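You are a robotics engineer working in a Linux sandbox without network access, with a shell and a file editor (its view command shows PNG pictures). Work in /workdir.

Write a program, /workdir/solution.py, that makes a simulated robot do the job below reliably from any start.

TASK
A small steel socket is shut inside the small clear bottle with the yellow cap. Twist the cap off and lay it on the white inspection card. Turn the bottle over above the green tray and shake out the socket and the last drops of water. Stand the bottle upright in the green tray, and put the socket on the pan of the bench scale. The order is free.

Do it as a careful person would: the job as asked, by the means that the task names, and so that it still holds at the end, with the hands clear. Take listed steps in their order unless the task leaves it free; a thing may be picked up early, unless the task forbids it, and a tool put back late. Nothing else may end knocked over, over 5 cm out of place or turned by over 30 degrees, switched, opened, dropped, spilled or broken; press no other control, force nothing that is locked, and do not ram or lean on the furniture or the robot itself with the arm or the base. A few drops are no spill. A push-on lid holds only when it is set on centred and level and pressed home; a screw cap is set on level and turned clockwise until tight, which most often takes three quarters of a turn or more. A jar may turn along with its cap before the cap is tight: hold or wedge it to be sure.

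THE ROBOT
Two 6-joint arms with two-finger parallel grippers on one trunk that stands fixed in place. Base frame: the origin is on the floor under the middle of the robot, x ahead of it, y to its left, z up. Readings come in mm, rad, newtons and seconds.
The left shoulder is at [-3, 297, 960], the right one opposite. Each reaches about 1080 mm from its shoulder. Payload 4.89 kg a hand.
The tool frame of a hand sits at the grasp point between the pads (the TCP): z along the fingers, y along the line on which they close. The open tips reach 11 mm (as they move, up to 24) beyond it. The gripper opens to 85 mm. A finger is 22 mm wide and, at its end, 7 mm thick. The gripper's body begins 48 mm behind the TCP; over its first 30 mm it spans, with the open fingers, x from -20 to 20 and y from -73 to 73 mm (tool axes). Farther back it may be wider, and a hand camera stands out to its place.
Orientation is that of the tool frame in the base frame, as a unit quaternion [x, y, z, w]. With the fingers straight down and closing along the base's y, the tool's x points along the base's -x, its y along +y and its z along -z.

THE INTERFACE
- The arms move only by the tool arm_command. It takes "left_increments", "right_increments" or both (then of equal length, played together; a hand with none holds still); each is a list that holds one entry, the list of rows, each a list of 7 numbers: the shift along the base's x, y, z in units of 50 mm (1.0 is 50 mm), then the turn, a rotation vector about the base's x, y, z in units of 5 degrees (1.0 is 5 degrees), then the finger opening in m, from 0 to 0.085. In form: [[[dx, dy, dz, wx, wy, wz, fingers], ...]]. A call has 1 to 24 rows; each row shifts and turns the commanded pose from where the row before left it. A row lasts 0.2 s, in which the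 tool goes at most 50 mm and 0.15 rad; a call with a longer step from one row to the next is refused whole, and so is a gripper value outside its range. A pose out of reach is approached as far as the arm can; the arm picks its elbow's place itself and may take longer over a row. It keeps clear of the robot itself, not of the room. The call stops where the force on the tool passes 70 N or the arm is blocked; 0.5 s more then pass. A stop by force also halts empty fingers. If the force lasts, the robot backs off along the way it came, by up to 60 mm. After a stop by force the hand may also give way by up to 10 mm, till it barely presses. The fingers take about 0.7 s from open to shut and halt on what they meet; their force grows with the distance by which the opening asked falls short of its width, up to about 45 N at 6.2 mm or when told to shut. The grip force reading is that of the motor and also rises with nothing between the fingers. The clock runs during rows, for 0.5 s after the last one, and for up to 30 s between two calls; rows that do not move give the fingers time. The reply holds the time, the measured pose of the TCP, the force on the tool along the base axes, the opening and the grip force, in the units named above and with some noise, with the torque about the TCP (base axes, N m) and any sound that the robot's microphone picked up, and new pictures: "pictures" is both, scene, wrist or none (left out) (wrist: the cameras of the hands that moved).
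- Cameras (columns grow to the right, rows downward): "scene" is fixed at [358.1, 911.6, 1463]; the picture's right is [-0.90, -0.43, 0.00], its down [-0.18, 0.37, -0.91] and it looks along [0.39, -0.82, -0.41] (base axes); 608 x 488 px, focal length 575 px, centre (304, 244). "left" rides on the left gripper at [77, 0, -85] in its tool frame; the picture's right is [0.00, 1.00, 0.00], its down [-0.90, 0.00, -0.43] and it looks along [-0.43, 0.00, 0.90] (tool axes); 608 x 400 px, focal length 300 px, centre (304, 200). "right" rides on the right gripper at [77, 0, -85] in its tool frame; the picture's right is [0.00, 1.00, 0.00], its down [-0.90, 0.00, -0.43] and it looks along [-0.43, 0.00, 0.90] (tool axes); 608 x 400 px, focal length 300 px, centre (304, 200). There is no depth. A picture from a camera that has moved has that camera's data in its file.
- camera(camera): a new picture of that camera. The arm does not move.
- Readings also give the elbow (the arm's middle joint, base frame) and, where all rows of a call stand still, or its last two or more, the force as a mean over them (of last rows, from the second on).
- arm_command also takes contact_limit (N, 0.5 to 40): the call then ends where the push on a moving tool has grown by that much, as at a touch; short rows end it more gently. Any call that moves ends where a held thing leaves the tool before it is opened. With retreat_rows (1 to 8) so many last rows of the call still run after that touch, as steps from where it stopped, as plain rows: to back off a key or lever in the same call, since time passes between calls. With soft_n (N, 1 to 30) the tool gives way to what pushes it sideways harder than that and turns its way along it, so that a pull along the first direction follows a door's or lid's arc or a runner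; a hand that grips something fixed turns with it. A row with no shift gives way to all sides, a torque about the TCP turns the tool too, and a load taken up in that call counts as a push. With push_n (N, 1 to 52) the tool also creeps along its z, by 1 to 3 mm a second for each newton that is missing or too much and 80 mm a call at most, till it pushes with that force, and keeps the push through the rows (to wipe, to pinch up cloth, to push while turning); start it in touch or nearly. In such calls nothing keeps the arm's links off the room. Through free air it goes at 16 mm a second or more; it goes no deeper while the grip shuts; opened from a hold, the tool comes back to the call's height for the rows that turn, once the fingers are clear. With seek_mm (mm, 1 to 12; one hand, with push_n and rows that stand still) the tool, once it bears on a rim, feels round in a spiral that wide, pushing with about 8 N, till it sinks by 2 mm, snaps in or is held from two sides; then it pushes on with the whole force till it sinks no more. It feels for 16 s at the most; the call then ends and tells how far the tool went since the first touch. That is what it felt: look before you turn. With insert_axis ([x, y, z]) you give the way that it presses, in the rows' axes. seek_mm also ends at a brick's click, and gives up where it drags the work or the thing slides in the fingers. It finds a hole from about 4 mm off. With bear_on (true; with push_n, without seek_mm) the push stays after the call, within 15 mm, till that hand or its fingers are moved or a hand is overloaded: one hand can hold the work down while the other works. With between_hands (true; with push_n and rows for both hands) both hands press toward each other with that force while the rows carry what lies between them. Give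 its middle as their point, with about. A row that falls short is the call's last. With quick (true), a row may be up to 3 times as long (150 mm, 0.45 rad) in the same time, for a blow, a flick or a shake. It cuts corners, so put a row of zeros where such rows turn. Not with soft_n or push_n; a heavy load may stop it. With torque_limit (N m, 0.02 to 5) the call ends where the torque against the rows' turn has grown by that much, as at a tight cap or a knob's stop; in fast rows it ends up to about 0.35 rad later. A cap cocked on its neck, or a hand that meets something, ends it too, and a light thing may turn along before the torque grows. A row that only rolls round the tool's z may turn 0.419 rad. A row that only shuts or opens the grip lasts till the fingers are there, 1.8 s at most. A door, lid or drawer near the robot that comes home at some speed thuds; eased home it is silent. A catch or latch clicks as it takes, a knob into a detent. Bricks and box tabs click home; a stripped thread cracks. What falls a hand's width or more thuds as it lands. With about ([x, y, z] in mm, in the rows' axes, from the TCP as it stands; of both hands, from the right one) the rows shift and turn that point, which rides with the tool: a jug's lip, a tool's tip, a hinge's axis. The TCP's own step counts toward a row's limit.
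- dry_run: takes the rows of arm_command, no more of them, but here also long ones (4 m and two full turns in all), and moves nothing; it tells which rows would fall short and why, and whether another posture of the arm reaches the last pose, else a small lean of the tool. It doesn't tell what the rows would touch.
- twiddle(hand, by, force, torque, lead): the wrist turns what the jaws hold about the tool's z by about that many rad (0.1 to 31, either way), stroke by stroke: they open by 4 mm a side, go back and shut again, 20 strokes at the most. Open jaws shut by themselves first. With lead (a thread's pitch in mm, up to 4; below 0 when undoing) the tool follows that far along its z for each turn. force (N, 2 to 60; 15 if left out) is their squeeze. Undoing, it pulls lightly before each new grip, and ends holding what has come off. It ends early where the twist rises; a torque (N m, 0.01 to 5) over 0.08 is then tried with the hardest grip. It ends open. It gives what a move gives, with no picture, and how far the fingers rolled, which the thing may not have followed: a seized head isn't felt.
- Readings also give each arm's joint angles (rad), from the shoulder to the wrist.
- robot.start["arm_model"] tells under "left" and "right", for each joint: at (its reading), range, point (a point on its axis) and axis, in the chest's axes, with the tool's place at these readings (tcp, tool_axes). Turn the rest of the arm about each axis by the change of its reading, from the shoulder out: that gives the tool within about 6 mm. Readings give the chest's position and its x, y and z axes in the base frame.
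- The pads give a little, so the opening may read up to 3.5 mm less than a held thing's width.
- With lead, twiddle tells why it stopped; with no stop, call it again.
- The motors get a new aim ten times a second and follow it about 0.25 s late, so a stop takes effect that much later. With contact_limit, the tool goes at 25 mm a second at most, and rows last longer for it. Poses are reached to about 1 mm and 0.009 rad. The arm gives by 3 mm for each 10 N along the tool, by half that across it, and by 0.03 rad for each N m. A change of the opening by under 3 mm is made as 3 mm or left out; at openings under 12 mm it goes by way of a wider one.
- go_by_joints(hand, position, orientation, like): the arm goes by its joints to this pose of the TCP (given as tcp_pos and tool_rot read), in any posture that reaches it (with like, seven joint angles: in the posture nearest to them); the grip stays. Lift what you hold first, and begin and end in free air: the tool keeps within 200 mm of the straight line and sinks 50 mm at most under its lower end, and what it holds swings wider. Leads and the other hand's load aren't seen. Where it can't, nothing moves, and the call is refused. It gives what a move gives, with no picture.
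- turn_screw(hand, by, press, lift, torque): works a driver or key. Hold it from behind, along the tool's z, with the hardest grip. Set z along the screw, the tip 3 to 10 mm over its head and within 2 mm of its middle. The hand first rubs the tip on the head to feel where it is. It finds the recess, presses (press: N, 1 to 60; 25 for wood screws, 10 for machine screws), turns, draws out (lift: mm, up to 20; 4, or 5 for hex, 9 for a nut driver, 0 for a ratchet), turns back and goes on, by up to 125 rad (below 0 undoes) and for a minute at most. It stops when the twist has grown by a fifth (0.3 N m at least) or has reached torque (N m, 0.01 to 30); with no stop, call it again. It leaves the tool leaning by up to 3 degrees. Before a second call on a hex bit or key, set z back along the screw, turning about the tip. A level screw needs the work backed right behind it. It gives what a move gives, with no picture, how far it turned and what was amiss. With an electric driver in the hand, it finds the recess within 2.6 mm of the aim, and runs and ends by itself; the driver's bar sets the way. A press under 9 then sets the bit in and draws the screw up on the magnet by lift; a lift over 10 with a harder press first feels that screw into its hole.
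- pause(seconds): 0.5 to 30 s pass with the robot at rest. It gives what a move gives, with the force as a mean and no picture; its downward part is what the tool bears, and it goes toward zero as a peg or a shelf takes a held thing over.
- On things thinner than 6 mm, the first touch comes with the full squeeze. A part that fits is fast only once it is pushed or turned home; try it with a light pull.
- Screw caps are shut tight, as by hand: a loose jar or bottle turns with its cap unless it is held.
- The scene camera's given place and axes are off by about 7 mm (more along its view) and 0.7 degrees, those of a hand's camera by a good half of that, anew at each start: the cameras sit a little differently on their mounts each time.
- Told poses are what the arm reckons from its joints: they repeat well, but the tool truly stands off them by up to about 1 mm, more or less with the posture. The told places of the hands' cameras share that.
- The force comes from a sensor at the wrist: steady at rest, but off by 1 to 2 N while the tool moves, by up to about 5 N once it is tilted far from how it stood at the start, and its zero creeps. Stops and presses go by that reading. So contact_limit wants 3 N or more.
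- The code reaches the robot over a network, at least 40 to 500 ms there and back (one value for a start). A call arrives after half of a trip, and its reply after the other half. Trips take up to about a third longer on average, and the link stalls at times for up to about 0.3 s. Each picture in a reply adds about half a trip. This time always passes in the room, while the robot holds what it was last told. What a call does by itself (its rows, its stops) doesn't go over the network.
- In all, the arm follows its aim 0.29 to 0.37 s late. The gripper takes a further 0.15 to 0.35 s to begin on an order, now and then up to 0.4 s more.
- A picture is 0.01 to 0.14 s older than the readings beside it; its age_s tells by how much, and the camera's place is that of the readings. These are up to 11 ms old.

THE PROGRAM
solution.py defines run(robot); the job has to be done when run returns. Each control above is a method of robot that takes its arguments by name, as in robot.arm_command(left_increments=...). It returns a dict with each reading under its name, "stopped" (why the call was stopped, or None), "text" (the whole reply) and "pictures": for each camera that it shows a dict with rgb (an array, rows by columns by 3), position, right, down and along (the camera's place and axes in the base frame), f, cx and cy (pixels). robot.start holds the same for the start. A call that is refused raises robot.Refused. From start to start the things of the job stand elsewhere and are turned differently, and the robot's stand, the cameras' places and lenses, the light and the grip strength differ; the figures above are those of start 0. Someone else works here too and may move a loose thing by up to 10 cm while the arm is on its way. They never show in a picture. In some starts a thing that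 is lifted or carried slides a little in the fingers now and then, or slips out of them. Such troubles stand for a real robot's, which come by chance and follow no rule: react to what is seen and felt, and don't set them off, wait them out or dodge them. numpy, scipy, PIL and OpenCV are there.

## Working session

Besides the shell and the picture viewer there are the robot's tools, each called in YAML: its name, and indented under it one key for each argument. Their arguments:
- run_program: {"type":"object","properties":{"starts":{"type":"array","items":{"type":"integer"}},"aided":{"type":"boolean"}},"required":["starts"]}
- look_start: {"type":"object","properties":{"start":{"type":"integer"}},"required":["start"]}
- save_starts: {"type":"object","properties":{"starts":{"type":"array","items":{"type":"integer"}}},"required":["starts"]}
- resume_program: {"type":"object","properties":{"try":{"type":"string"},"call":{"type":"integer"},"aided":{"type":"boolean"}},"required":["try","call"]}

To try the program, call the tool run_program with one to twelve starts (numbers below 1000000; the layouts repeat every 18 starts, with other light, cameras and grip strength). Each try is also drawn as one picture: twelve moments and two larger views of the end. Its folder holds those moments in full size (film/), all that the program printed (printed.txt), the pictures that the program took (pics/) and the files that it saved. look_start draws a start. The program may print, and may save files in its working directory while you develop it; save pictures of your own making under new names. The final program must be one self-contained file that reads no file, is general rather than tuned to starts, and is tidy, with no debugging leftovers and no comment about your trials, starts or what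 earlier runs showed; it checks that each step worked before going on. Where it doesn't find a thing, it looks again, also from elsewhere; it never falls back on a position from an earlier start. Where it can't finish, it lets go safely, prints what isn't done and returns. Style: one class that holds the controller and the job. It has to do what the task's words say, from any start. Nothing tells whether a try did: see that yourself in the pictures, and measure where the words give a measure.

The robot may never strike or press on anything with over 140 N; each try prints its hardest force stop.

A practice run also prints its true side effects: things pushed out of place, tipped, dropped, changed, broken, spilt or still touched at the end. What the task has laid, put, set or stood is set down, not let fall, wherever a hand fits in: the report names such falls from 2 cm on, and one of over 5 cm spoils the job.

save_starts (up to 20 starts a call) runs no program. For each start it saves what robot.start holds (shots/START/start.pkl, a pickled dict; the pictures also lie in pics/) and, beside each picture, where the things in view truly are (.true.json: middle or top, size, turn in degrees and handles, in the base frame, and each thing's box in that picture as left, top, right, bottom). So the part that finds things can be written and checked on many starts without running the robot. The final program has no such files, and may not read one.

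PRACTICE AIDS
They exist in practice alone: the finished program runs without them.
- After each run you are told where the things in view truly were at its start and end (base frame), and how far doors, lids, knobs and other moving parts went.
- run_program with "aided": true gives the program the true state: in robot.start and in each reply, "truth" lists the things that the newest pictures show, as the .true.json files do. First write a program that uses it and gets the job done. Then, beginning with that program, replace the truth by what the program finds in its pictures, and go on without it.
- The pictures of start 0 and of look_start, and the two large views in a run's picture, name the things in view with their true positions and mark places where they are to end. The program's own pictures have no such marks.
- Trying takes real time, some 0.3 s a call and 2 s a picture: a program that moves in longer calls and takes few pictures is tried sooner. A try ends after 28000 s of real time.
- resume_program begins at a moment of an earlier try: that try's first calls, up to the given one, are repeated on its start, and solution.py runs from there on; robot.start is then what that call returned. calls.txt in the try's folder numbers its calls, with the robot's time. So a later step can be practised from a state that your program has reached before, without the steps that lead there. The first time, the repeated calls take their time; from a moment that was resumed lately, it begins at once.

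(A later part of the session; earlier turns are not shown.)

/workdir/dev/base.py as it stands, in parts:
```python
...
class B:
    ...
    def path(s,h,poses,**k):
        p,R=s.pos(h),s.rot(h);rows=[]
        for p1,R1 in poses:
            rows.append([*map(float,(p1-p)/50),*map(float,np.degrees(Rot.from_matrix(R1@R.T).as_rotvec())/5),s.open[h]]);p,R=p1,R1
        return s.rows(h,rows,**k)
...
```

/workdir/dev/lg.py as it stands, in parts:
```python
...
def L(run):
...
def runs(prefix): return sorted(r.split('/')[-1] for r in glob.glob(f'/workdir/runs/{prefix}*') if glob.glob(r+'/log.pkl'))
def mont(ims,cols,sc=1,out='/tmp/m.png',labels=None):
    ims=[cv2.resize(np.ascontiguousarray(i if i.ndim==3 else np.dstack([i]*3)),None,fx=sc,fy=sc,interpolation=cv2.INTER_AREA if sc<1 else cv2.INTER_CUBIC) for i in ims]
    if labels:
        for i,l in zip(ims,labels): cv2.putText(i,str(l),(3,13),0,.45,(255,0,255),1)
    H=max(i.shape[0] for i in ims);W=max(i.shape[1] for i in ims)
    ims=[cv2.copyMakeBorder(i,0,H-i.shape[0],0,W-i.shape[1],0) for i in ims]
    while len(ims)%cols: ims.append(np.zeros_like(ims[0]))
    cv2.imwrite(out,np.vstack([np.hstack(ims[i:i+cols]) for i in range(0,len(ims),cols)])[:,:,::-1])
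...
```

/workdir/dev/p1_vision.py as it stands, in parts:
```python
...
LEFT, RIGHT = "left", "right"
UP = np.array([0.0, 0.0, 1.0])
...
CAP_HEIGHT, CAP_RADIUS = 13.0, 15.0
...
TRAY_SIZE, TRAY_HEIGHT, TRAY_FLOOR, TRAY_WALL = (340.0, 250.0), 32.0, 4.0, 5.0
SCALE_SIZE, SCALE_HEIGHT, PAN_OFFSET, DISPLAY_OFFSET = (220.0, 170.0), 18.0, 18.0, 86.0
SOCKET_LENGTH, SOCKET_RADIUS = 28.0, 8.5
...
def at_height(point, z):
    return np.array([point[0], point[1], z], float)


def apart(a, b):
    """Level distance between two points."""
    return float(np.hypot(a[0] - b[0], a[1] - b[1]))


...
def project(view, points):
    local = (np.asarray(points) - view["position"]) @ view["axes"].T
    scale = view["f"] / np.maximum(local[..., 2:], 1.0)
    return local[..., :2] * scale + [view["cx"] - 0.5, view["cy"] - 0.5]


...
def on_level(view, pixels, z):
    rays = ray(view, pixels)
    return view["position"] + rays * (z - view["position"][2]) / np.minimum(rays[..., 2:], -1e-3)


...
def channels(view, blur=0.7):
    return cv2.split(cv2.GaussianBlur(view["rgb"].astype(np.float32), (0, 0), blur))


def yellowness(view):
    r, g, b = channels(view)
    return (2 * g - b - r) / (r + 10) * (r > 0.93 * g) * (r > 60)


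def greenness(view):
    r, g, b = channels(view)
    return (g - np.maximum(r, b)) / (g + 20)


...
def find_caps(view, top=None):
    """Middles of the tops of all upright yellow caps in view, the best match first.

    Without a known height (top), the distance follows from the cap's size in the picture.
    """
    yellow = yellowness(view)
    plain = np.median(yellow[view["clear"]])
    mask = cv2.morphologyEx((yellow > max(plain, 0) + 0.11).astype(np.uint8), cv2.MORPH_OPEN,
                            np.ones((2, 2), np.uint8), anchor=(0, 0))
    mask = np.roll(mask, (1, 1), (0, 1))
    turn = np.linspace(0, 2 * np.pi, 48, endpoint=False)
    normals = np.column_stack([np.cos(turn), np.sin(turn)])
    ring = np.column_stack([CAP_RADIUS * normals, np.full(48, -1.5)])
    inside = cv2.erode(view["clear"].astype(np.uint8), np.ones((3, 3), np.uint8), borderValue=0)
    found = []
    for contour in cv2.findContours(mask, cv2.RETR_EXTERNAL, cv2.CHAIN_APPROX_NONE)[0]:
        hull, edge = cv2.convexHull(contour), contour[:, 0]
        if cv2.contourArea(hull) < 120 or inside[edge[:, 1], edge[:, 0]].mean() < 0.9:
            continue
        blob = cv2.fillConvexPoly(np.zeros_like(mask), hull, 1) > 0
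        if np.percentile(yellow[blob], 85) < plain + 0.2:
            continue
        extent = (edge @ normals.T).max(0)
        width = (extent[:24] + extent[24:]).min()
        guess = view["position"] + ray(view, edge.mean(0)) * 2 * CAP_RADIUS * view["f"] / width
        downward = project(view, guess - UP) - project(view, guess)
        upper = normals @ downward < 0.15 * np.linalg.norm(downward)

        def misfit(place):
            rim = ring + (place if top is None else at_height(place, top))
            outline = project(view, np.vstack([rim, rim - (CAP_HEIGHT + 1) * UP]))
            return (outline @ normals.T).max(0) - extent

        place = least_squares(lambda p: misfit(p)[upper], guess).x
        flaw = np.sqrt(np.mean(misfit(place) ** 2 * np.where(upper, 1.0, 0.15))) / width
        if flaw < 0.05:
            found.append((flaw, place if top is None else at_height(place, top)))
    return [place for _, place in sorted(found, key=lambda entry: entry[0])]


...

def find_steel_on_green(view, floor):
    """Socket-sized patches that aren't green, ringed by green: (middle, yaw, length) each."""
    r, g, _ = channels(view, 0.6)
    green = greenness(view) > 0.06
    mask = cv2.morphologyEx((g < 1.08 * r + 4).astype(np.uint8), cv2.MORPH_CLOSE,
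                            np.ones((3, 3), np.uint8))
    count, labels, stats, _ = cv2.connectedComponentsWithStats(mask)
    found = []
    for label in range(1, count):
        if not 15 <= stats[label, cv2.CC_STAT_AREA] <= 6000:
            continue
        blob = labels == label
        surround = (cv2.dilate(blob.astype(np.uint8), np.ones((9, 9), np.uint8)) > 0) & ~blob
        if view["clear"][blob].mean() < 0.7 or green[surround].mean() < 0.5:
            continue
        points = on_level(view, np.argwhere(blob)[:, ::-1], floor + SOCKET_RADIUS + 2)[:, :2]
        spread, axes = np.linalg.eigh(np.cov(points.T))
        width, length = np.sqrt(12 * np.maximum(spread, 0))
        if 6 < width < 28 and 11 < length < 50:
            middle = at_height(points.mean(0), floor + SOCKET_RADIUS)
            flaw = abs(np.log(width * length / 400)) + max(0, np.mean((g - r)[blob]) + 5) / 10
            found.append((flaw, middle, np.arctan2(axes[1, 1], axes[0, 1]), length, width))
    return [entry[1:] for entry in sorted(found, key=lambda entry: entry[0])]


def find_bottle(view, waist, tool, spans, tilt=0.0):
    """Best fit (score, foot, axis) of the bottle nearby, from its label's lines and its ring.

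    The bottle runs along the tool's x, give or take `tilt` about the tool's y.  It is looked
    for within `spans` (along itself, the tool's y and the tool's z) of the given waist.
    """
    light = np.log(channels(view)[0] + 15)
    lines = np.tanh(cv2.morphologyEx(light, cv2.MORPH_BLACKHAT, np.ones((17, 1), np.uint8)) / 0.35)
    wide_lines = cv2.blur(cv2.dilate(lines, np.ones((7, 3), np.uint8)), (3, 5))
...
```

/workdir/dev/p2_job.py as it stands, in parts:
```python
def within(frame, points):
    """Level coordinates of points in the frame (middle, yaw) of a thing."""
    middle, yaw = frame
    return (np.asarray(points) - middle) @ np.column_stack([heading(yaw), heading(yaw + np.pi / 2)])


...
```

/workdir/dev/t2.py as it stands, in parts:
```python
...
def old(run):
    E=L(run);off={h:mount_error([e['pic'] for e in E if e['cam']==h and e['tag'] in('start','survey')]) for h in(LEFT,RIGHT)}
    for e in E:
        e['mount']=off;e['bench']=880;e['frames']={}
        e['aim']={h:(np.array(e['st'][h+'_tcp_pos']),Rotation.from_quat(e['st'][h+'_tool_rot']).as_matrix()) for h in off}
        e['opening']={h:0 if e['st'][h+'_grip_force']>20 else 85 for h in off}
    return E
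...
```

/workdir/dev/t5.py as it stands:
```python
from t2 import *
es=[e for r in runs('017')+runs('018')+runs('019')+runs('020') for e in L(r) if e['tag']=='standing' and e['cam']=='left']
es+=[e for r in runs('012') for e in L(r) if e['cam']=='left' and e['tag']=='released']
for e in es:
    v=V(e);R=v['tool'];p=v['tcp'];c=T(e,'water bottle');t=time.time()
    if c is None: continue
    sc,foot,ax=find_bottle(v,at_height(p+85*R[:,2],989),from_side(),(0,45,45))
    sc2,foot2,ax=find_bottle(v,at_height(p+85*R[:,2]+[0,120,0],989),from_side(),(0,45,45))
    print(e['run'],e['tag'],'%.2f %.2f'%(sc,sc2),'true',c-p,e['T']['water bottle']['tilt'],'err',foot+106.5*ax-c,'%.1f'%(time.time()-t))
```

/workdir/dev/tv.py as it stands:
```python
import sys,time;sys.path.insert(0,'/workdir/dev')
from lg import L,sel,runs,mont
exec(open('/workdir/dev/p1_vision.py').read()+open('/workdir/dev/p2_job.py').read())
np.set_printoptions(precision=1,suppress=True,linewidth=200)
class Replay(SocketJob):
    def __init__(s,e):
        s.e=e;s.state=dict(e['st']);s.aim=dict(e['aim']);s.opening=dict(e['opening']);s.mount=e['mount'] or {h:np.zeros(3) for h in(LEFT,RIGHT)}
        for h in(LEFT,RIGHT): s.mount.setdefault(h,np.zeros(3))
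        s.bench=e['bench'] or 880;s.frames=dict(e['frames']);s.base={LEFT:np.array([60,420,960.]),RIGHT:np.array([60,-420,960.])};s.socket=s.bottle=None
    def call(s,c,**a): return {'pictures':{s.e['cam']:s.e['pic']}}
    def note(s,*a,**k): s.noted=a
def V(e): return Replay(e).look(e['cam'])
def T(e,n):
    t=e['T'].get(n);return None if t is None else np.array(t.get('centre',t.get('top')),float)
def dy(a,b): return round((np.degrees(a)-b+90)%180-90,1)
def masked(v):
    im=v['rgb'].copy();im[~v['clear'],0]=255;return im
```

```bash
cd /workdir/dev; cat > t6.py <<'E'
from t2 import *
es=[e for r in runs('011')+runs('012') for e in L(r) if e['cam']=='right' and ('cap' in e['tag'] or 'lookouts' in e['tag'] or e['tag']=='survey')]
es+=[e for r in runs('006') for e in old(r) if e['cam']=='right']
D=[]
for e in es:
    lid=T(e,'lid')
    if lid is None or e['opening'][RIGHT]==0 and e['st']['right_grip_width']>8: continue
    v=V(e);q=project(v,lid+5*UP).astype(int)
    if not(20<q[0]<588 and 20<q[1]<380) or not v['clear'][q[1],q[0]]: continue
    D.append((e,v,lid,q))
if __name__=='__main__':
  import collections
  st=collections.defaultdict(list)
  for e,v,lid,q in D:
    y=yellowness(v);plain=np.median(y[v['clear']]);rgb=v['rgb'][q[1]-2:q[1]+3,q[0]-2:q[0]+3].reshape(-1,3).mean(0)
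    caps=find_caps(v);d=[np.linalg.norm(c-lid-6.5*UP) for c in caps]
    st[e['run']].append((plain,y[q[1]-2:q[1]+3,q[0]-2:q[0]+3].mean(),*rgb,*np.median(v['rgb'][v['clear']],0)))
    if not d or min(d)>15 or len(d)>1: print(e['run'],e['tag'],np.round(d),'plain %.2f cap %.2f'%st[e['run']][-1][:2],rgb)
  for r,x in st.items():
    x=np.array(x);print(r,len(x),'plain %.2f..%.2f cap %.2f..%.2f'%(x[:,0].min(),x[:,0].max(),x[:,1].min(),x[:,1].max()),x[:,2:].mean(0))
E
python3 t6.py
```

```text
012_start12 lookouts/grip_bottle_cap [30.] plain 0.07 cap 0.13 [254.6 254.5 218.7]
012_start12 centre_over_cap/grip_bottle_cap [] plain 0.11 cap 0.23 [253.4 195.   75.5]
012_start12 lookouts/grip_bottle_cap [] plain 0.10 cap 0.06 [254.1 254.2 238.2]
012_start12 lookouts/grip_bottle_cap [] plain 0.06 cap 0.11 [254.5 254.5 224.8]
012_start12 lookouts/grip_bottle_cap [24.] plain 0.07 cap 0.14 [254.  254.3 217.4]
012_start12 centre_over_cap/grip_bottle_cap [] plain 0.12 cap 0.24 [254.6 197.6  77.8]
012_start12 lookouts/grip_bottle_cap [31.] plain 0.07 cap 0.13 [253.7 254.2 219.2]
006_start11 cap1108 [] plain 0.03 cap 0.12 [196.3 155.1  88.9]
006_start2 cap1108 [] plain -0.01 cap 0.08 [200.2 155.2  92.6]
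006_start3 cap1108 [] plain -0.00 cap 0.09 [209.8 164.9 100.1]
006_start5 survey [33.] plain 0.04 cap 0.11 [254.8 254.8 225.9]
006_start5 cap1108 [] plain 0.05 cap 0.11 [238.5 190.4 114.2]
011_start4 5 plain 0.04..0.05 cap 0.23..0.37 [190.9 170.6  86.8 184.  166.4 140. ]
011_start6 4 plain -0.01..0.01 cap 0.18..0.34 [219.6 176.9  75.7 220.5 180.5 141.5]
012_start10 4 plain 0.06..0.07 cap 0.20..0.36 [235.4 212.6 114.1 215.5 190.8 153.5]
012_start12 15 plain 0.01..0.12 cap 0.06..0.40 [251.5 220.6 125.3 251.3 223.9 175.7]
012_start13 5 plain -0.00..0.02 cap 0.18..0.37 [229.2 189.5  85.3 229.4 188.8 150. ]
012_start14 4 plain -0.02..-0.01 cap 0.20..0.34 [211.9 168.5  65.4 208.  165.8 128. ]
012_start15 5 plain 0.00..0.03 cap 0.19..0.36 [253.7 226.6 124.3 237.  197.8 158.4]
012_start16 4 plain 0.05..0.06 cap 0.24..0.36 [232.7 209.5 113.3 220.8 197.  161.5]
012_start17 4 plain -0.03..-0.00 cap 0.16..0.30 [198.1 155.9  63.8 194.8 152.5 115.8]
012_start18 4 plain 0.00..0.01 cap 0.16..0.36 [216.2 175.4  77.  203.  164.8 126.5]
012_start19 5 plain 0.03..0.04 cap 0.24..0.32 [235.8 197.4  87.2 236.6 202.6 161.6]
012_start20 4 plain 0.02..0.05 cap 0.18..0.36 [243.9 207.2 101.  247.2 208.8 165. ]
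012_start7 4 plain 0.01..0.04 cap 0.18..0.28 [221.4 183.2  89.1 214.5 177.2 137.2]
012_start8 3 plain 0.03..0.04 cap 0.14..0.32 [228.7 203.2 124.2 219.3 187.  148.3]
006_start1 7 plain 0.01..0.04 cap 0.14..0.39 [222.2 186.1  82.1 212.1 179.1 142.4]
006_start11 6 plain 0.03..0.05 cap 0.12..0.27 [220.  175.9  82.2 236.8 198.3 151.5]
006_start2 7 plain -0.01..0.02 cap 0.08..0.33 [236.9 198.  106.4 232.1 190.9 152.7]
006_start3 7 plain -0.00..0.01 cap 0.09..0.27 [222.5 184.6 102.4 225.7 188.3 150.4]
006_start5 7 plain 0.01..0.08 cap 0.11..0.28 [249.3 214.  128.1 249.7 213.7 168.4]
006_start9 6 plain 0.01..0.04 cap 0.14..0.30 [235.2 194.7  95.1 223.3 184.5 142.5]
```

```bash
cd /workdir/dev; cat > /tmp/a.py <<'E'
import sys;sys.path.insert(0,'/workdir/dev')
from t6 import *
def y2(v):
    r,g,b=channels(v);return (1.5*g-b-0.5*r)/(r+10)*(r>0.93*g)*(r>60)
ims=[]
for e,v,lid,q in D:
    caps=find_caps(v);d=[np.linalg.norm(c-lid-6.5*UP) for c in caps]
    if (not d or min(d)>15) and e['tag']!='cap1108':
        s=int(v['f']*30/np.linalg.norm(v['position']-lid))
        crop=lambda im:cv2.resize(cv2.getRectSubPix(im,(3*s,3*s),(float(q[0]),float(q[1]))),(220,220),interpolation=cv2.INTER_NEAREST)
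        ims+=[crop(v['rgb']),crop(np.clip(yellowness(v)*500,0,255).astype(np.uint8)),crop(np.clip(y2(v)*400,0,255).astype(np.uint8))]
mont(ims,6,1)
E
python3 /tmp/a.py
```

```text
(no output)
```

View /tmp/m.png

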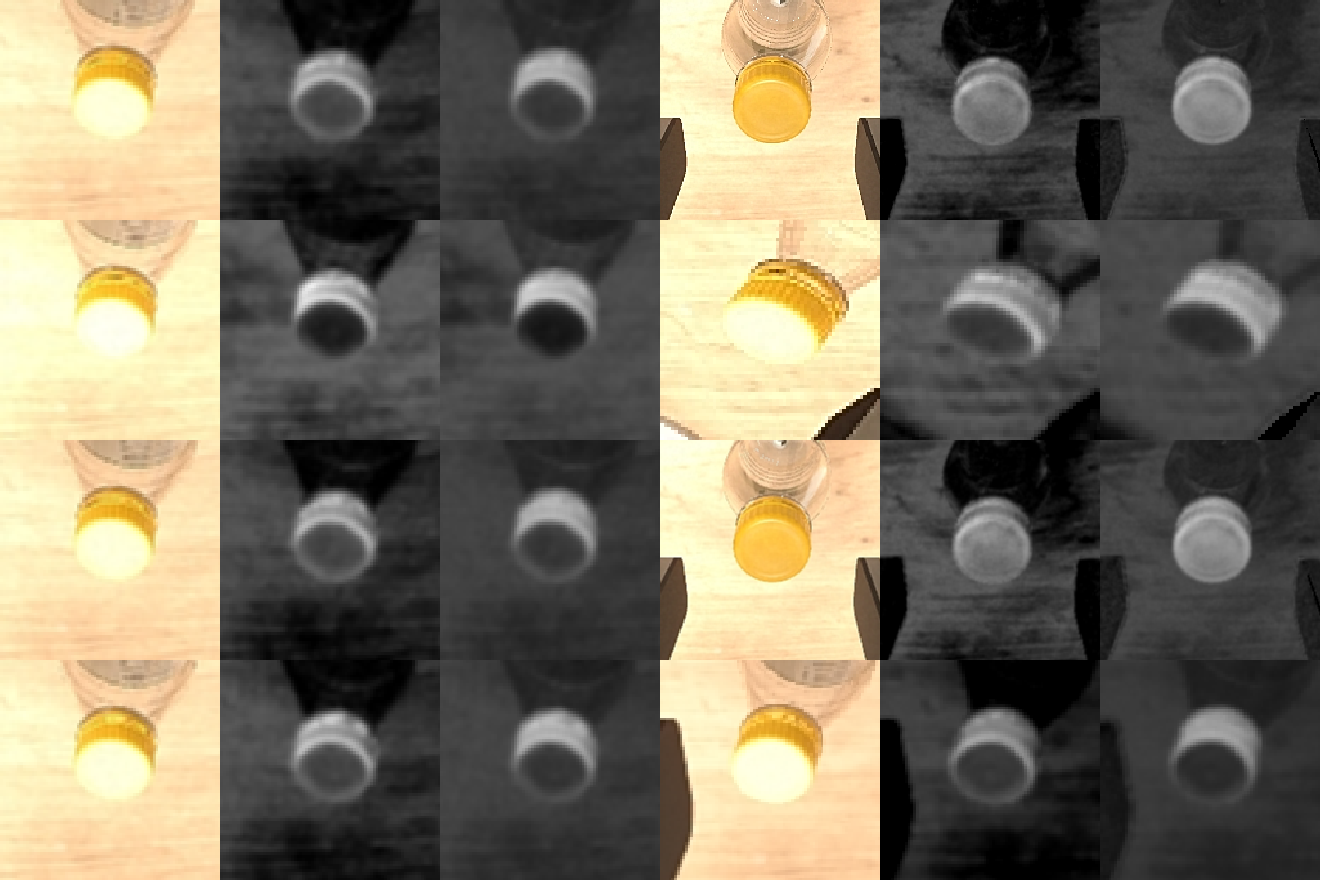

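```bash
cd /workdir/dev; python3 - <<'E'
s=open('p1_vision.py').read()
s=s.replace("return (2 * g - b - r) / (r + 10) * (r > 0.93 * g) * (r > 60)","return (1.5 * g - 0.5 * r - b) / (r + 10) * (r > 0.93 * g) * (r > 60)")
s=s.replace("(yellow > max(plain, 0) + 0.11)","(yellow > plain + Q[0])").replace("< plain + 0.2:","< plain + Q[1]:").replace("if flaw < 0.05:","if flaw < Q[2]:")
s+="Q=[.12,.2,.05]\n"
open('p1_vision.py','w').write(s)
E
cat > t7.py <<'E'
from t6 import *
D=[d for d in D if d[0]['tag']!='cap1108']
x=np.array([(np.median(yellowness(v)[v['clear']]),np.percentile(yellowness(v)[q[1]-12:q[1]+12,q[0]-12:q[0]+12],90)) for e,v,lid,q in D])
np.set_printoptions(precision=2)
print('plain',np.percentile(x[:,0],[0,5,50,95,100]),'cap',np.percentile(x[:,1],[0,5,50,95,100]),'diff',np.percentile(x[:,1]-x[:,0],[0,5,50,95,100]))
for qq in ([.1,.18,.05],[.12,.2,.05],[.14,.2,.05],[.16,.22,.05],[.12,.2,.08],[.14,.2,.08]):
    Q[:]=qq;miss=[];fp=[];err={'near':[],'far':[]}
    for e,v,lid,q in D:
        caps=[c for c in find_caps(v) if apart(c,[60,-420])<880 and c[2]>840];d=[c-lid-6.5*UP for c in caps];n=[np.linalg.norm(k) for k in d]
        if not d or min(n)>60: miss.append((e['run'],e['tag'][:8]))
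        else: err['near' if np.linalg.norm(v['position']-lid)<215 else 'far'].append(d[np.argmin(n)])
        fp+=[(e['run'],c.round()) for c,k in zip(caps,n) if k>60]
    print(qq,len(D),'miss',miss,'fp',fp)
    for k,v in err.items(): v=np.array(v);print('   ',k,len(v),v.mean(0),v.std(0),abs(v).max(0))
E
python3 t7.py
```

```text
plain [0.07 0.08 0.09 0.13 0.14] cap [0.28 0.32 0.39 0.44 0.48] diff [0.2  0.23 0.3  0.34 0.37]
[0.1, 0.18, 0.05] 104 miss [('012_start12', 'lookouts'), ('012_start12', 'lookouts'), ('012_start12', 'lookouts'), ('012_start12', 'lookouts'), ('012_start12', 'lookouts'), ('006_start5', 'start'), ('006_start5', 'survey')] fp []
    near 54 [-1.45  0.18  2.76] [1.19 0.57 1.68] [4.16 1.51 6.37]
    far 43 [-3.84  0.9   4.77] [3.38 1.65 4.39] [12.52  5.19 12.7 ]
[0.12, 0.2, 0.05] 104 miss [('012_start12', 'lookouts'), ('012_start12', 'lookouts'), ('012_start12', 'lookouts'), ('012_start12', 'lookouts'), ('012_start12', 'lookouts'), ('012_start8', 'lookouts'), ('006_start3', 'start'), ('006_start3', 'survey'), ('006_start5', 'start'), ('006_start5', 'survey')] fp []
    near 54 [-0.83  0.19  1.45] [1.32 0.57 1.71] [3.65 1.38 5.01]
    far 40 [-1.46  0.61  1.22] [3.11 1.47 4.38] [ 9.19  4.09 12.09]
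[0.14, 0.2, 0.05] 104 miss [('012_start12', 'lookouts'), ('012_start12', 'lookouts'), ('012_start12', 'lookouts'), ('012_start12', 'lookouts'), ('012_start12', 'lookouts'), ('012_start8', 'lookouts'), ('006_start11', 'survey'), ('006_start3', 'start'), ('006_start3', 'survey'), ('006_start5', 'start'), ('006_start5', 'survey'), ('006_start9', 'start')] fp []
    near 54 [-0.14  0.18  0.04] [1.28 0.57 1.61] [2.88 1.43 3.4 ]
    far 38 [ 0.29  0.47 -1.44] [2.33 1.2  4.43] [ 5.58  2.93 13.12]
[0.16, 0.22, 0.05] 104 miss [('012_start12', 'lookouts'), ('012_start12', 'lookouts'), ('012_start12', 'lookouts'), ('012_start12', 'lookouts'), ('012_start12', 'lookouts'), ('012_start16', 'lookouts'), ('012_start8', 'lookouts'), ('006_start11', 'survey'), ('006_start3', 'start'), ('006_start3', 'survey'), ('006_start5', 'start'), ('006_start5', 'survey'), ('006_start9', 'start')] fp []
    near 54 [ 0.45  0.18 -1.25] [1.22 0.57 1.6 ] [3.25 1.4  4.95]
    far 37 [ 1.23  0.28 -3.63] [2.82 1.17 4.74] [ 8.24  2.97 16.6 ]
[0.12, 0.2, 0.08] 104 miss [('012_start12', 'lookouts'), ('012_start12', 'lookouts'), ('012_start12', 'lookouts'), ('012_start12', 'lookouts'), ('006_start5', 'survey')] fp []
    near 54 [-0.83  0.19  1.45] [1.32 0.57 1.71] [3.65 1.38 5.01]
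    far 45 [-4.31  1.79  3.1 ] [8.71 4.99 7.28] [35.5  31.54 28.83]
[0.14, 0.2, 0.08] 104 miss [('012_start12', 'lookouts'), ('012_start12', 'lookouts'), ('012_start12', 'lookouts'), ('012_start12', 'lookouts'), ('012_start8', 'lookouts'), ('006_start3', 'survey'), ('006_start5', 'survey')] fp []
    near 54 [-0.14  0.18  0.04] [1.28 0.57 1.61] [2.88 1.43 3.4 ]
    far 43 [-2.53  1.43 -0.03] [8.68 4.57 6.75] [34.92 29.08 24.74]
```

```bash
cd /workdir/dev; python3 - <<'E'
s=open('p1_vision.py').read()
old=s[s.index("        upper = normals @ downward"):s.index("    return [place for _, place in sorted(found")]
new='''        downward = normals @ downward / np.linalg.norm(downward)

        def misfit(place):
            rim = ring + (place if top is None else at_height(place, top))
            outline = project(view, np.vstack([rim, rim - (CAP_HEIGHT + 1) * UP]))
            return (outline @ normals.T).max(0) - extent

        # The top's outline tells most, but where glare washes it out the skirt's has to do.
        for half, rest, doubt in ((downward < 0.15, 0.15, 0.0), (downward > -0.15, 0.01, 0.03)):
            place = least_squares(lambda p: misfit(p)[half], guess).x
            flaw = np.sqrt(np.mean(misfit(place) ** 2 * np.where(half, 1.0, rest))) / width
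            if flaw < Q[2]:
                found.append((flaw + doubt, place if top is None else at_height(place, top)))
                break
'''
s=s.replace(old,new)
open('p1_vision.py','w').write(s)
s=open('t7.py').read()
s=s.replace("([.1,.18,.05],[.12,.2,.05],[.14,.2,.05],[.16,.22,.05],[.12,.2,.08],[.14,.2,.08])","([.12,.19,.05],[.13,.19,.05],[.14,.19,.05])")
open('t7.py','w').write(s)
E
python3 t7.py
```

```text
plain [0.07 0.08 0.09 0.13 0.14] cap [0.28 0.32 0.39 0.44 0.48] diff [0.2  0.23 0.3  0.34 0.37]
[0.12, 0.19, 0.05] 104 miss [] fp []
    near 54 [-0.83  0.19  1.45] [1.32 0.57 1.71] [3.65 1.38 5.01]
    far 50 [-2.74  1.05  2.15] [4.87 2.66 5.54] [19.65 16.88 18.4 ]
[0.13, 0.19, 0.05] 104 miss [] fp []
    near 54 [-0.48  0.19  0.73] [1.25 0.57 1.57] [2.88 1.37 3.99]
    far 50 [-2.09  0.87  0.75] [5.81 2.26 5.65] [29.23 13.75 14.81]
[0.14, 0.19, 0.05] 104 miss [] fp []
    near 54 [-0.14  0.18  0.04] [1.28 0.57 1.61] [2.88 1.43 3.4 ]
    far 50 [-0.19  0.5  -1.41] [4.46 2.25 5.63] [17.82 12.5  19.26]
```

```bash
cd /workdir/dev; python3 - <<'E'
s=open('p1_vision.py').read()
s=s.replace("plain + Q[0]","plain + 0.135").replace("plain + Q[1]","plain + 0.19").replace("flaw < Q[2]","flaw < 0.05").replace("Q=[.12,.2,.05]\n","")
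open('p1_vision.py','w').write(s)
E
python3 t4.py 2>&1 | head -8; python3 t5.py | awk '{print $3,$4}' | sort -n | sed -n '1,8p'; python3 t5.py | awk '{print $4}' | sort -n | tail -3
cat > /tmp/a.py <<'E'
import sys;sys.path.insert(0,'/workdir/dev')
from tv import *
ims=[]
for r in ['012_start10','012_start12','012_start17','012_start20']:
    for e in L(r):
        if e['tag'] in('end',):
            v=V(e);s=T(e,'10 mm socket');q=project(v,s).astype(int)
            light=np.log(cv2.GaussianBlur(v['rgb'].astype(np.float32).mean(2),(0,0),.6)+20)
            px=v['f']/np.linalg.norm(v['position']-s);k=int(24*px)|1
            bh=cv2.morphologyEx(light,cv2.MORPH_BLACKHAT,cv2.getStructuringElement(cv2.MORPH_ELLIPSE,(k,k)))
            ims+=[v['rgb'],np.clip(bh*400,0,255).astype(np.uint8)]
mont(ims,4,.75)
E
python3 /tmp/a.py
```

```text
018_start15 odd sc 0.63 true [ 28.2   0.9 -13. ] -12 err [-2.7 -0.9 18.8] tilt -1
019_start12 odd sc 0.66 true [ 26.8   0.5 -11.5] -12 err [-0.9 -0.5 11.9] tilt -5
019_start12 odd sc 0.69 true [-47.1  -1.1  -2.3] -12 err [-15.3   1.8  -7.6] tilt -2
020_start19 odd sc 0.74 true [-63.1  -0.6   1.3] -5 err [ -4.    0.6 -18.9] tilt 8
017_start12 odd sc 0.57 true [ 27.    0.7 -16.4] -15 err [-2.8 -0.7 23.4] tilt 0
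017_start15 odd sc 0.68 true [ 28.1   0.3 -14.8] -15 err [-1.5 -0.3 14.8] tilt -7
017_start22 odd sc 0.63 true [ 26.1   1.4 -12.9] -15 err [ 0.  -1.4 17.7] tilt -5
Traceback (most recent call last):
0.36 0.36
0.51 0.37
0.52 0.35
0.58 0.35
0.61 0.25
0.65 0.26
0.65 0.36
0.66 0.31
0.37
0.39
0.40
```

View /tmp/m.png

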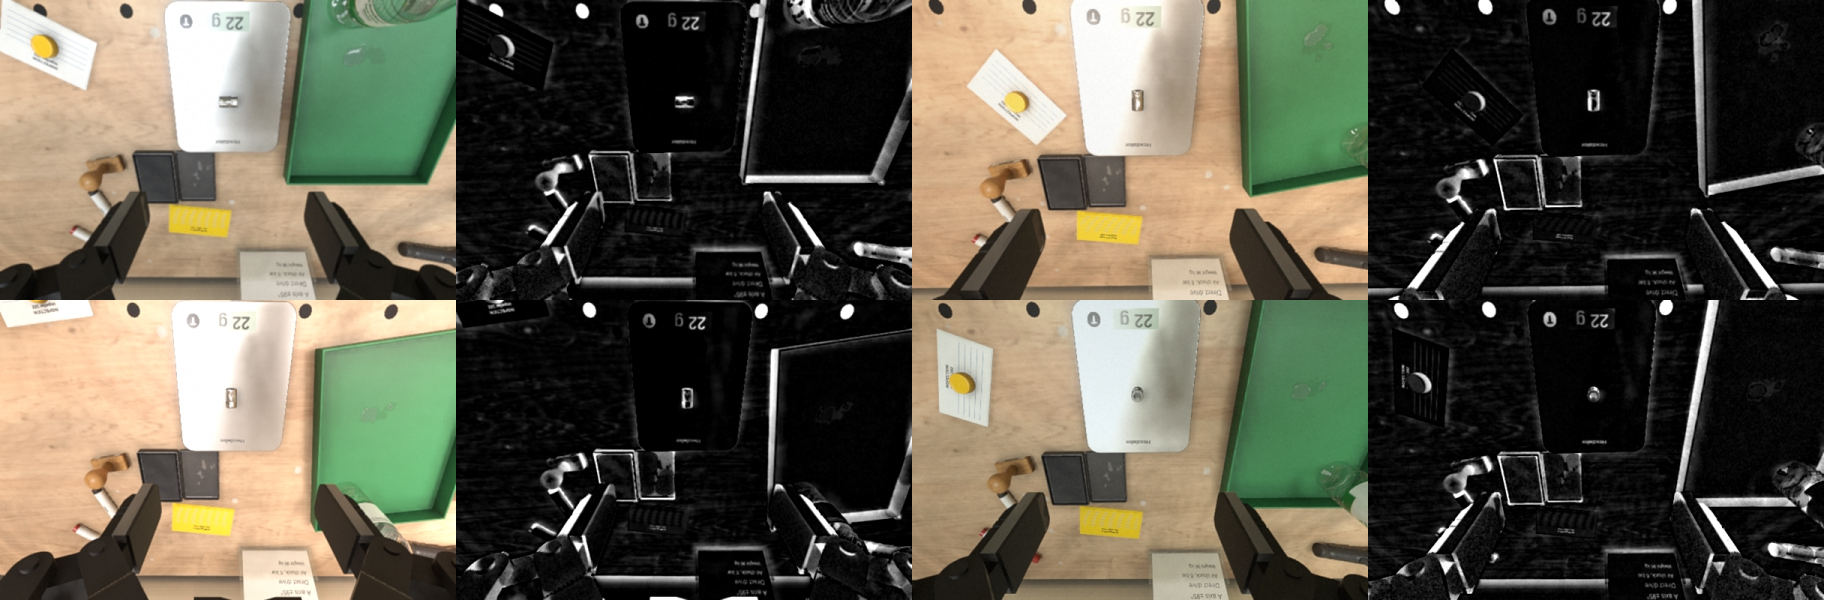

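```bash
cd /workdir/dev; cp p1_vision.py p1_old.py; cp p2_job.py p2_old.py; python3 - <<'E'
s=open('p1_vision.py').read()
i=s.index('def find_steel_on_green');j=s.index('def find_bottle')
s=s[:i]+'''def disc(size):
    return cv2.getStructuringElement(cv2.MORPH_ELLIPSE, (int(size) | 1,) * 2)


def patches(view, mask, ground):
    """The socket-sized patches of a mask, as (pixels, surround, sighting).

    A sighting is (place on the ground below its middle, yaw, length, width).
    """
    for contour in cv2.findContours(mask, cv2.RETR_LIST, cv2.CHAIN_APPROX_SIMPLE)[0]:
        if not 15 < cv2.contourArea(contour, True) * -1 < 6000:
            continue
        blob = cv2.fillConvexPoly(np.zeros_like(mask), cv2.convexHull(contour), 1)
        pixels = np.argwhere(blob)[:, ::-1]
        level = ground(view, pixels.mean(0))
        points = on_level(view, pixels, level + SOCKET_RADIUS + 2)[:, :2]
        spread, axes = np.linalg.eigh(np.cov(points.T))
        width, length = np.sqrt(12 * np.maximum(spread, 0))
        if 6 < width < 28 and 11 < length < 50 and view["clear"][blob > 0].mean() > 0.7:
            yield blob > 0, cv2.dilate(blob, disc(9)) > blob, (
                at_height(points.mean(0), level), np.arctan2(axes[1, 1], axes[0, 1]), length, width)


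def find_sockets(view, ground):
    """Sightings of the socket, the likeliest first; ground(view, pixel) tells what it lies on.

    On green it is the patch that isn't green, elsewhere one that is dark but glints.
    """
    r, g, b = channels(view, 0.6)
    green, light = greenness(view) > 0.06, np.log((r + g + b) / 3 + 20)
    per_mm = view["f"] / (view["position"][2] - ground(view, [view["cx"], view["cy"]]))
    found = []
    grey = cv2.morphologyEx((g < 1.08 * r + 4).astype(np.uint8), cv2.MORPH_CLOSE, disc(3))
    for blob, surround, sighting in patches(view, grey, ground):
        if green[surround].mean() > 0.5:
            found.append((max(0, np.mean((g - r)[blob]) + 5) / 10, sighting))
    dark = (cv2.morphologyEx(light, cv2.MORPH_BLACKHAT, disc(22 * per_mm)) > 0.25) & ~green
    dark = cv2.morphologyEx(dark.astype(np.uint8), cv2.MORPH_CLOSE, disc(8 * per_mm))
    dark = cv2.morphologyEx(dark, cv2.MORPH_OPEN, disc(2 * per_mm))
    for blob, surround, sighting in patches(view, dark, ground):
        dull, glint = np.percentile(light[blob], [10, 85]) - np.median(light[surround])
        if green[surround].mean() < 0.5 and dull < -0.4 < glint and np.mean((g - b)[blob]) < 60:
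            found.append((0.3, sighting))
    found.sort(key=lambda entry: entry[0] + abs(np.log(np.prod(entry[1][2:]) / 420)))
    return [sighting for _, sighting in found]


'''+s[j:]
open('p1_vision.py','w').write(s)
E
cat > t8.py <<'E'
from t2 import *
exec(open('/workdir/dev/p1_old.py').read().split('def find_steel_on_green')[1].split('def find_bottle')[0].join(['def old_find','']))
def mk(e):
    fr=e['frames'];b=e['bench']
    def ground(view,px):
        p=on_level(view,px,b+15)
        for n,size,top in(('tray',TRAY_SIZE,4),('scale',SCALE_SIZE,18)):
            if n in fr and (np.abs(within(fr[n],p))<np.array(size)/2).all(): return b+top
        return b
    return ground
es=[e for r in runs('011')+runs('012') for e in L(r) if e['tag'] in('put','end') or e['tag'].startswith(('pick_socket','watch_tray/empty'))]
for e in es:
    s=T(e,'10 mm socket')
    if s is None or s[2]>920: continue
    v=V(e);t=time.time();f=find_sockets(v,mk(e));t=time.time()-t
    d=[apart(x[0],s) for x in f];k=int(np.argmin(d)) if d else -1
    o=old_find(v,884)
    print(e['run'],e['tag'][:10],e['cam'],'n',len(f),'rank',k,'err',(f[k][0]-s)[:2] if f else '',*(np.round([dy(f[k][1],e['T']['10 mm socket']['yaw']),*f[k][2:]]) if f else ''),'| old',(o[0][0]-s)[:2] if o and apart(o[0][0],s)<20 else '','| others',[x[0][:2].round().tolist() for i,x in enumerate(f) if i!=k and apart(x[0],[760,150])<300],'%.1fs'%t)
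E
python3 t8.py
```

```text
011_start4 watch_tray right n 9 rank 5 err [2.1 4. ] 80.0 31.0 13.0 | old [2.7 5.2] | others [[618.0, 136.0], [632.0, -17.0], [619.0, 253.0], [620.0, 371.0], [629.0, 28.0], [634.0, 47.0]] 0.3s
011_start4 pick_socke left n 6 rank 1 err [-3.3  1. ] 88.0 27.0 12.0 | old [-3.3  1.1] | others [[623.0, 55.0]] 0.2s
011_start4 pick_socke left n 9 rank 1 err [0.6 2.4] -89.0 28.0 12.0 | old [0.8 2.2] | others [[567.0, 286.0], [807.0, 130.0], [790.0, 328.0], [776.0, 319.0], [910.0, 287.0]] 0.2s
011_start4 pick_socke left n 1 rank 0 err [0.5 0.6] -90.0 30.0 12.0 | old [0.6 0. ] | others [] 0.2s
011_start4 pick_socke left n 1 rank 0 err [0.5 0.6] -90.0 32.0 12.0 | old [ 0.7 -0.4] | others [] 0.2s
011_start4 put left n 3 rank 0 err [-3.1 -0.2] -90.0 32.0 17.0 | old  | others [[635.0, 49.0], [634.0, -13.0]] 0.2s
011_start4 end left n 8 rank 2 err [-4.4  0.1] -89.0 30.0 17.0 | old  | others [[850.0, 15.0], [633.0, 50.0], [802.0, 42.0], [631.0, -13.0]] 0.2s
011_start6 watch_tray right n 7 rank 1 err [ 4.3 -2. ] 84.0 27.0 19.0 | old [ 4.2 -1.7] | others [[633.0, -19.0], [621.0, 132.0], [632.0, 25.0], [635.0, 44.0]] 0.3s
011_start6 pick_socke left n 6 rank 1 err [ 1.8 -0.4] 88.0 27.0 13.0 | old [ 2.  -0.3] | others [[623.0, 45.0], [637.0, 57.0]] 0.2s
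011_start6 pick_socke left n 2 rank 1 err [ 1.3 -1.2] -89.0 28.0 12.0 | old [ 1.3 -1.2] | others [[524.0, 242.0]] 0.1s
011_start6 pick_socke left n 1 rank 0 err [ 0.8 -1.5] 90.0 28.0 12.0 | old [ 0.9 -1.5] | others [] 0.2s
011_start6 pick_socke left n 1 rank 0 err [ 1.1 -1.7] 89.0 29.0 12.0 | old [ 1.3 -1.9] | others [] 0.2s
012_start10 watch_tray right n 5 rank 4 err [2.2 3.7] -83.0 28.0 19.0 | old [2.6 4.6] | others [[632.0, -20.0], [619.0, 132.0]] 0.2s
012_start10 pick_socke left n 6 rank 3 err [-0.2  1.7] -90.0 31.0 11.0 | old [-0.1  1.8] | others [[617.0, -89.0], [621.0, 124.0], [851.0, 12.0], [604.0, 213.0]] 0.2s
012_start10 pick_socke left n 2 rank 1 err [-0.2  0.6] 89.0 27.0 11.0 | old [-0.4  0.5] | others [] 0.1s
012_start10 pick_socke left n 1 rank 0 err [-0.2  0.2] 87.0 27.0 10.0 | old [-0.2 -0.1] | others [] 0.1s
012_start10 pick_socke left n 1 rank 0 err [-0.5 -0.4] 86.0 27.0 9.0 | old [-0.5 -0.8] | others [] 0.2s
012_start10 pick_socke left n 7 rank 5 err [-0.1  1.4] 88.0 29.0 11.0 | old [0.1 1.3] | others [[623.0, 125.0], [618.0, -89.0], [631.0, -6.0], [849.0, 13.0], [604.0, 214.0]] 0.2s
012_start10 pick_socke left n 2 rank 1 err [1.  1.2] 89.0 27.0 12.0 | old [1.1 1. ] | others [[521.0, 260.0]] 0.2s
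012_start10 pick_socke left n 1 rank 0 err [0.6 0.6] 89.0 28.0 12.0 | old [0.6 0.4] | others [] 0.2s
012_start10 pick_socke left n 1 rank 0 err [0.8 1. ] 90.0 28.0 13.0 | old [0.8 0.7] | others [] 0.2s
012_start10 put left n 3 rank 0 err [-2.5  1.9] -83.0 28.0 20.0 | old  | others [[637.0, 51.0], [636.0, -11.0]] 0.2s
012_start10 end left n 6 rank 0 err [-1.4  1.7] 89.0 27.0 18.0 | old  | others [[637.0, 51.0], [634.0, -12.0], [616.0, 305.0], [624.0, 232.0]] 0.2s
012_start12 watch_tray right n 6 rank 3 err [-1.7 -0.7] -88.0 25.0 16.0 | old [-1.3 -0.1] | others [[618.0, 130.0], [632.0, -20.0], [630.0, 25.0], [634.0, 44.0]] 0.2s
012_start12 pick_socke left n 4 rank 0 err [-0.  -1.1] 89.0 29.0 13.0 | old [ 0.1 -1. ] | others [[631.0, -9.0], [626.0, 38.0]] 0.2s
012_start12 pick_socke left n 4 rank 0 err [ 0.2 -1.1] -89.0 29.0 12.0 | old [ 0.4 -1.2] | others [[635.0, 56.0]] 0.2s
012_start12 pick_socke left n 1 rank 0 err [-1.1 -0.9] -89.0 33.0 12.0 | old [ 0.1 -0.8] | others [] 0.2s
012_start12 pick_socke left n 1 rank 0 err [-0.6 -0.4] -90.0 33.0 12.0 | old [ 0.7 -0.5] | others [] 0.2s
012_start12 put left n 2 rank 0 err [-1.  -0.9] 89.0 31.0 17.0 | old  | others [[641.0, 48.0]] 0.2s
012_start12 end left n 4 rank 1 err [-0.6 -1.7] 89.0 30.0 17.0 | old  | others [[850.0, 11.0], [637.0, 49.0]] 0.2s
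012_start13 watch_tray right n 7 rank 1 err [-2.7  7.7] 65.0 29.0 18.0 | old [-4.3  2.8] | others [[616.0, 366.0], [616.0, 249.0], [630.0, -20.0], [615.0, 132.0], [629.0, 26.0]] 0.2s
012_start14 watch_tray right n 7 rank 5 err [ 6.4 10.9] 55.0 31.0 26.0 | old [ 7.1 12.9] | others [[623.0, 302.0], [623.0, 185.0], [637.0, 32.0], [847.0, -103.0]] 0.3s
012_start15 watch_tray right n 6 rank 1 err [0.  1.5] -82.0 29.0 15.0 | old [-0.2  1.8] | others [[619.0, 183.0], [634.0, 31.0], [632.0, 76.0], [636.0, 95.0]] 0.2s
012_start15 pick_socke left n 7 rank 0 err [ 1.5 -1. ] -90.0 29.0 13.0 | old [ 1.6 -1. ] | others [[634.0, 42.0], [632.0, 88.0], [636.0, 105.0]] 0.2s
012_start15 pick_socke left n 4 rank 0 err [1.4 0.3] 89.0 29.0 12.0 | old [1.6 0.2] | others [] 0.2s
012_start15 pick_socke left n 1 rank 0 err [1.9 0.1] 89.0 28.0 13.0 | old [1.8 0.3] | others [] 0.2s
012_start15 pick_socke left n 2 rank 0 err [1.7 0.4] 89.0 29.0 13.0 | old [2.1 0.6] | others [] 0.2s
012_start15 put left n 3 rank 0 err [ 0.1 -0.7] -90.0 32.0 17.0 | old  | others [[640.0, 100.0], [639.0, 37.0]] 0.1s
012_start15 end left n 5 rank 2 err [ 1.4 -0.9] -89.0 29.0 17.0 | old  | others [[855.0, -102.0], [853.0, 62.0], [639.0, 99.0], [636.0, 36.0]] 0.2s
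012_start16 watch_tray right n 6 rank 5 err [ 1.4 11.3] 85.0 25.0 12.0 | old [ 1.6 12.2] | others [[667.0, 137.0], [681.0, -16.0], [609.0, 129.0]] 0.2s
012_start16 pick_socke left n 5 rank 0 err [ 0.2 -0.6] -88.0 28.0 13.0 | old [ 0.4 -0.5] | others [[672.0, 37.0], [685.0, 55.0]] 0.2s
012_start16 pick_socke left n 4 rank 1 err [ 0.3 -0.6] 90.0 28.0 12.0 | old [ 0.6 -0.7] | others [[1010.0, 247.0], [845.0, 134.0], [914.0, 255.0]] 0.2s
012_start16 pick_socke left n 2 rank 0 err [ 1.9 -0.1] 88.0 28.0 13.0 | old [2.  0.1] | others [] 0.2s
012_start16 pick_socke left n 2 rank 0 err [ 1.7 -0.3] -89.0 28.0 12.0 | old [2. 0.] | others [] 0.1s
012_start16 put left n 4 rank 1 err [-1.1 -0.8] 90.0 31.0 17.0 | old  | others [[901.0, 12.0], [690.0, 48.0], [689.0, -14.0]] 0.1s
012_start16 end left n 6 rank 0 err [-1.4 -0.5] 88.0 31.0 17.0 | old  | others [[669.0, 134.0], [685.0, 49.0], [898.0, 3.0]] 0.1s
012_start17 watch_tray right n 7 rank 2 err [-0.7  0.8] -82.0 40.0 15.0 | old [0.1 1.3] | others [[633.0, -20.0], [627.0, 368.0], [631.0, 25.0], [635.0, 43.0]] 0.1s
012_start17 pick_socke left n 5 rank 0 err [-1.4 -0.6] 90.0 30.0 12.0 | old [-1.1 -0.3] | others [[622.0, 35.0], [635.0, 57.0]] 0.1s
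012_start17 pick_socke left n 2 rank 0 err [-1.4 -0. ] -89.0 27.0 12.0 | old [-1.4  0.1] | others [] 0.1s
012_start17 pick_socke left n 1 rank 0 err [-1.6 -0.4] -90.0 30.0 12.0 | old [-1.4 -0.2] | others [] 0.1s
012_start17 pick_socke left n 2 rank 0 err [-0.8  0.4] -90.0 28.0 13.0 | old [-0.6  0.7] | others [] 0.1s
012_start17 put left n 4 rank 0 err [-2.9  0.2] 88.0 30.0 18.0 | old  | others [[848.0, 15.0], [637.0, 49.0], [636.0, -12.0]] 0.1s
012_start17 end left n 5 rank 3 err [-2.   0.4] -90.0 30.0 17.0 | old  | others [[848.0, 12.0], [636.0, 50.0]] 0.1s
012_start18 watch_tray right n 6 rank 3 err [ 1.3 13.2] 87.0 39.0 13.0 | old [ 1.3 13. ] | others [[617.0, 137.0], [631.0, -15.0], [629.0, 30.0], [633.0, 48.0]] 0.1s
012_start18 pick_socke left n 5 rank 0 err [ 0.  -2.6] 85.0 32.0 14.0 | old [ 0.1 -2.3] | others [[634.0, 53.0], [620.0, 39.0]] 0.1s
012_start18 pick_socke left n 3 rank 0 err [-0.3 -2.6] 85.0 32.0 14.0 | old [-0.4 -2.8] | others [] 0.1s
012_start18 pick_socke left n 3 rank 0 err [-0.2 -2. ] 86.0 32.0 14.0 | old [-0.4 -2.2] | others [] 0.1s
012_start18 pick_socke left n 2 rank 0 err [-0.4 -2.6] 86.0 32.0 14.0 | old [-0.5 -2.7] | others [] 0.1s
012_start19 watch_tray right n 6 rank 1 err [-1.6 -1.2] 87.0 26.0 11.0 | old [-2.2 -2.8] | others [[617.0, 127.0], [632.0, -23.0], [630.0, 21.0], [634.0, 39.0]] 0.1s
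012_start19 pick_socke left n 7 rank 0 err [1.  0.2] -87.0 29.0 15.0 | old [1.  0.3] | others [[627.0, 43.0]] 0.1s
012_start19 pick_socke left n 2 rank 0 err [0.6 0.5] -89.0 29.0 14.0 | old [0.4 0.4] | others [[622.0, 374.0]] 0.1s
012_start19 pick_socke left n 1 rank 0 err [1.4 0.9] 88.0 30.0 14.0 | old [0.8 0.8] | others [] 0.1s
012_start19 pick_socke left n 1 rank 0 err [1.2 1.6] -89.0 29.0 13.0 | old [1.1 1.6] | others [] 0.1s
012_start19 put left n 2 rank 0 err [-0.8  0.2] 89.0 30.0 17.0 | old  | others [[641.0, 49.0]] 0.1s
012_start19 end left n 5 rank 2 err [-0.3  0.5] 90.0 29.0 16.0 | old  | others [[619.0, 325.0], [635.0, -14.0]] 0.1s
012_start20 watch_tray right n 5 rank 1 err [-101.5 -212.6] 36.0 17.0 15.0 | old  | others [[633.0, -13.0], [631.0, 32.0], [634.0, 51.0]] 0.1s
012_start20 pick_socke left n 3 rank 2 err [5.  0.8] -89.0 15.0 13.0 | old [5.4 0.9] | others [] 0.1s
012_start20 pick_socke left n 5 rank 3 err [ 1.1 -3.2] -21.0 16.0 15.0 | old  | others [[865.0, 393.0]] 0.1s
012_start20 pick_socke left n 2 rank 1 err [ 6.4 -3.6] 65.0 15.0 15.0 | old [ 6.7 -3.8] | others [] 0.1s
012_start20 pick_socke left n 1 rank 0 err [3.  9.3] -34.0 16.0 16.0 | old [3.2 9.8] | others [] 0.1s
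012_start20 pick_socke left n 1 rank 0 err [10.1 -4.1] 75.0 16.0 16.0 | old [10.6 -4.3] | others [] 0.1s
012_start20 pick_socke left n 1 rank 0 err [-0.3 -9.5] -90.0 16.0 16.0 | old [ -0.3 -10.1] | others [] 0.1s
012_start20 pick_socke left n 2 rank 1 err [ 2.5 -8.9] -9.0 16.0 16.0 | old [ 2.5 -9.4] | others [[574.0, 358.0]] 0.1s
012_start20 put left n 2 rank 0 err [-1.  -0.7] 82.0 21.0 15.0 | old  | others [[638.0, -13.0]] 0.1s
012_start20 end left n 4 rank 3 err [-2.3  0.6] 79.0 17.0 12.0 | old  | others [[636.0, 49.0], [634.0, -13.0]] 0.2s
012_start7 watch_tray right n 6 rank 2 err [5.9 9.5] -88.0 29.0 18.0 | old [6.5 9.9] | others [[621.0, 133.0], [636.0, -18.0], [635.0, 27.0], [638.0, 46.0]] 0.2s
```

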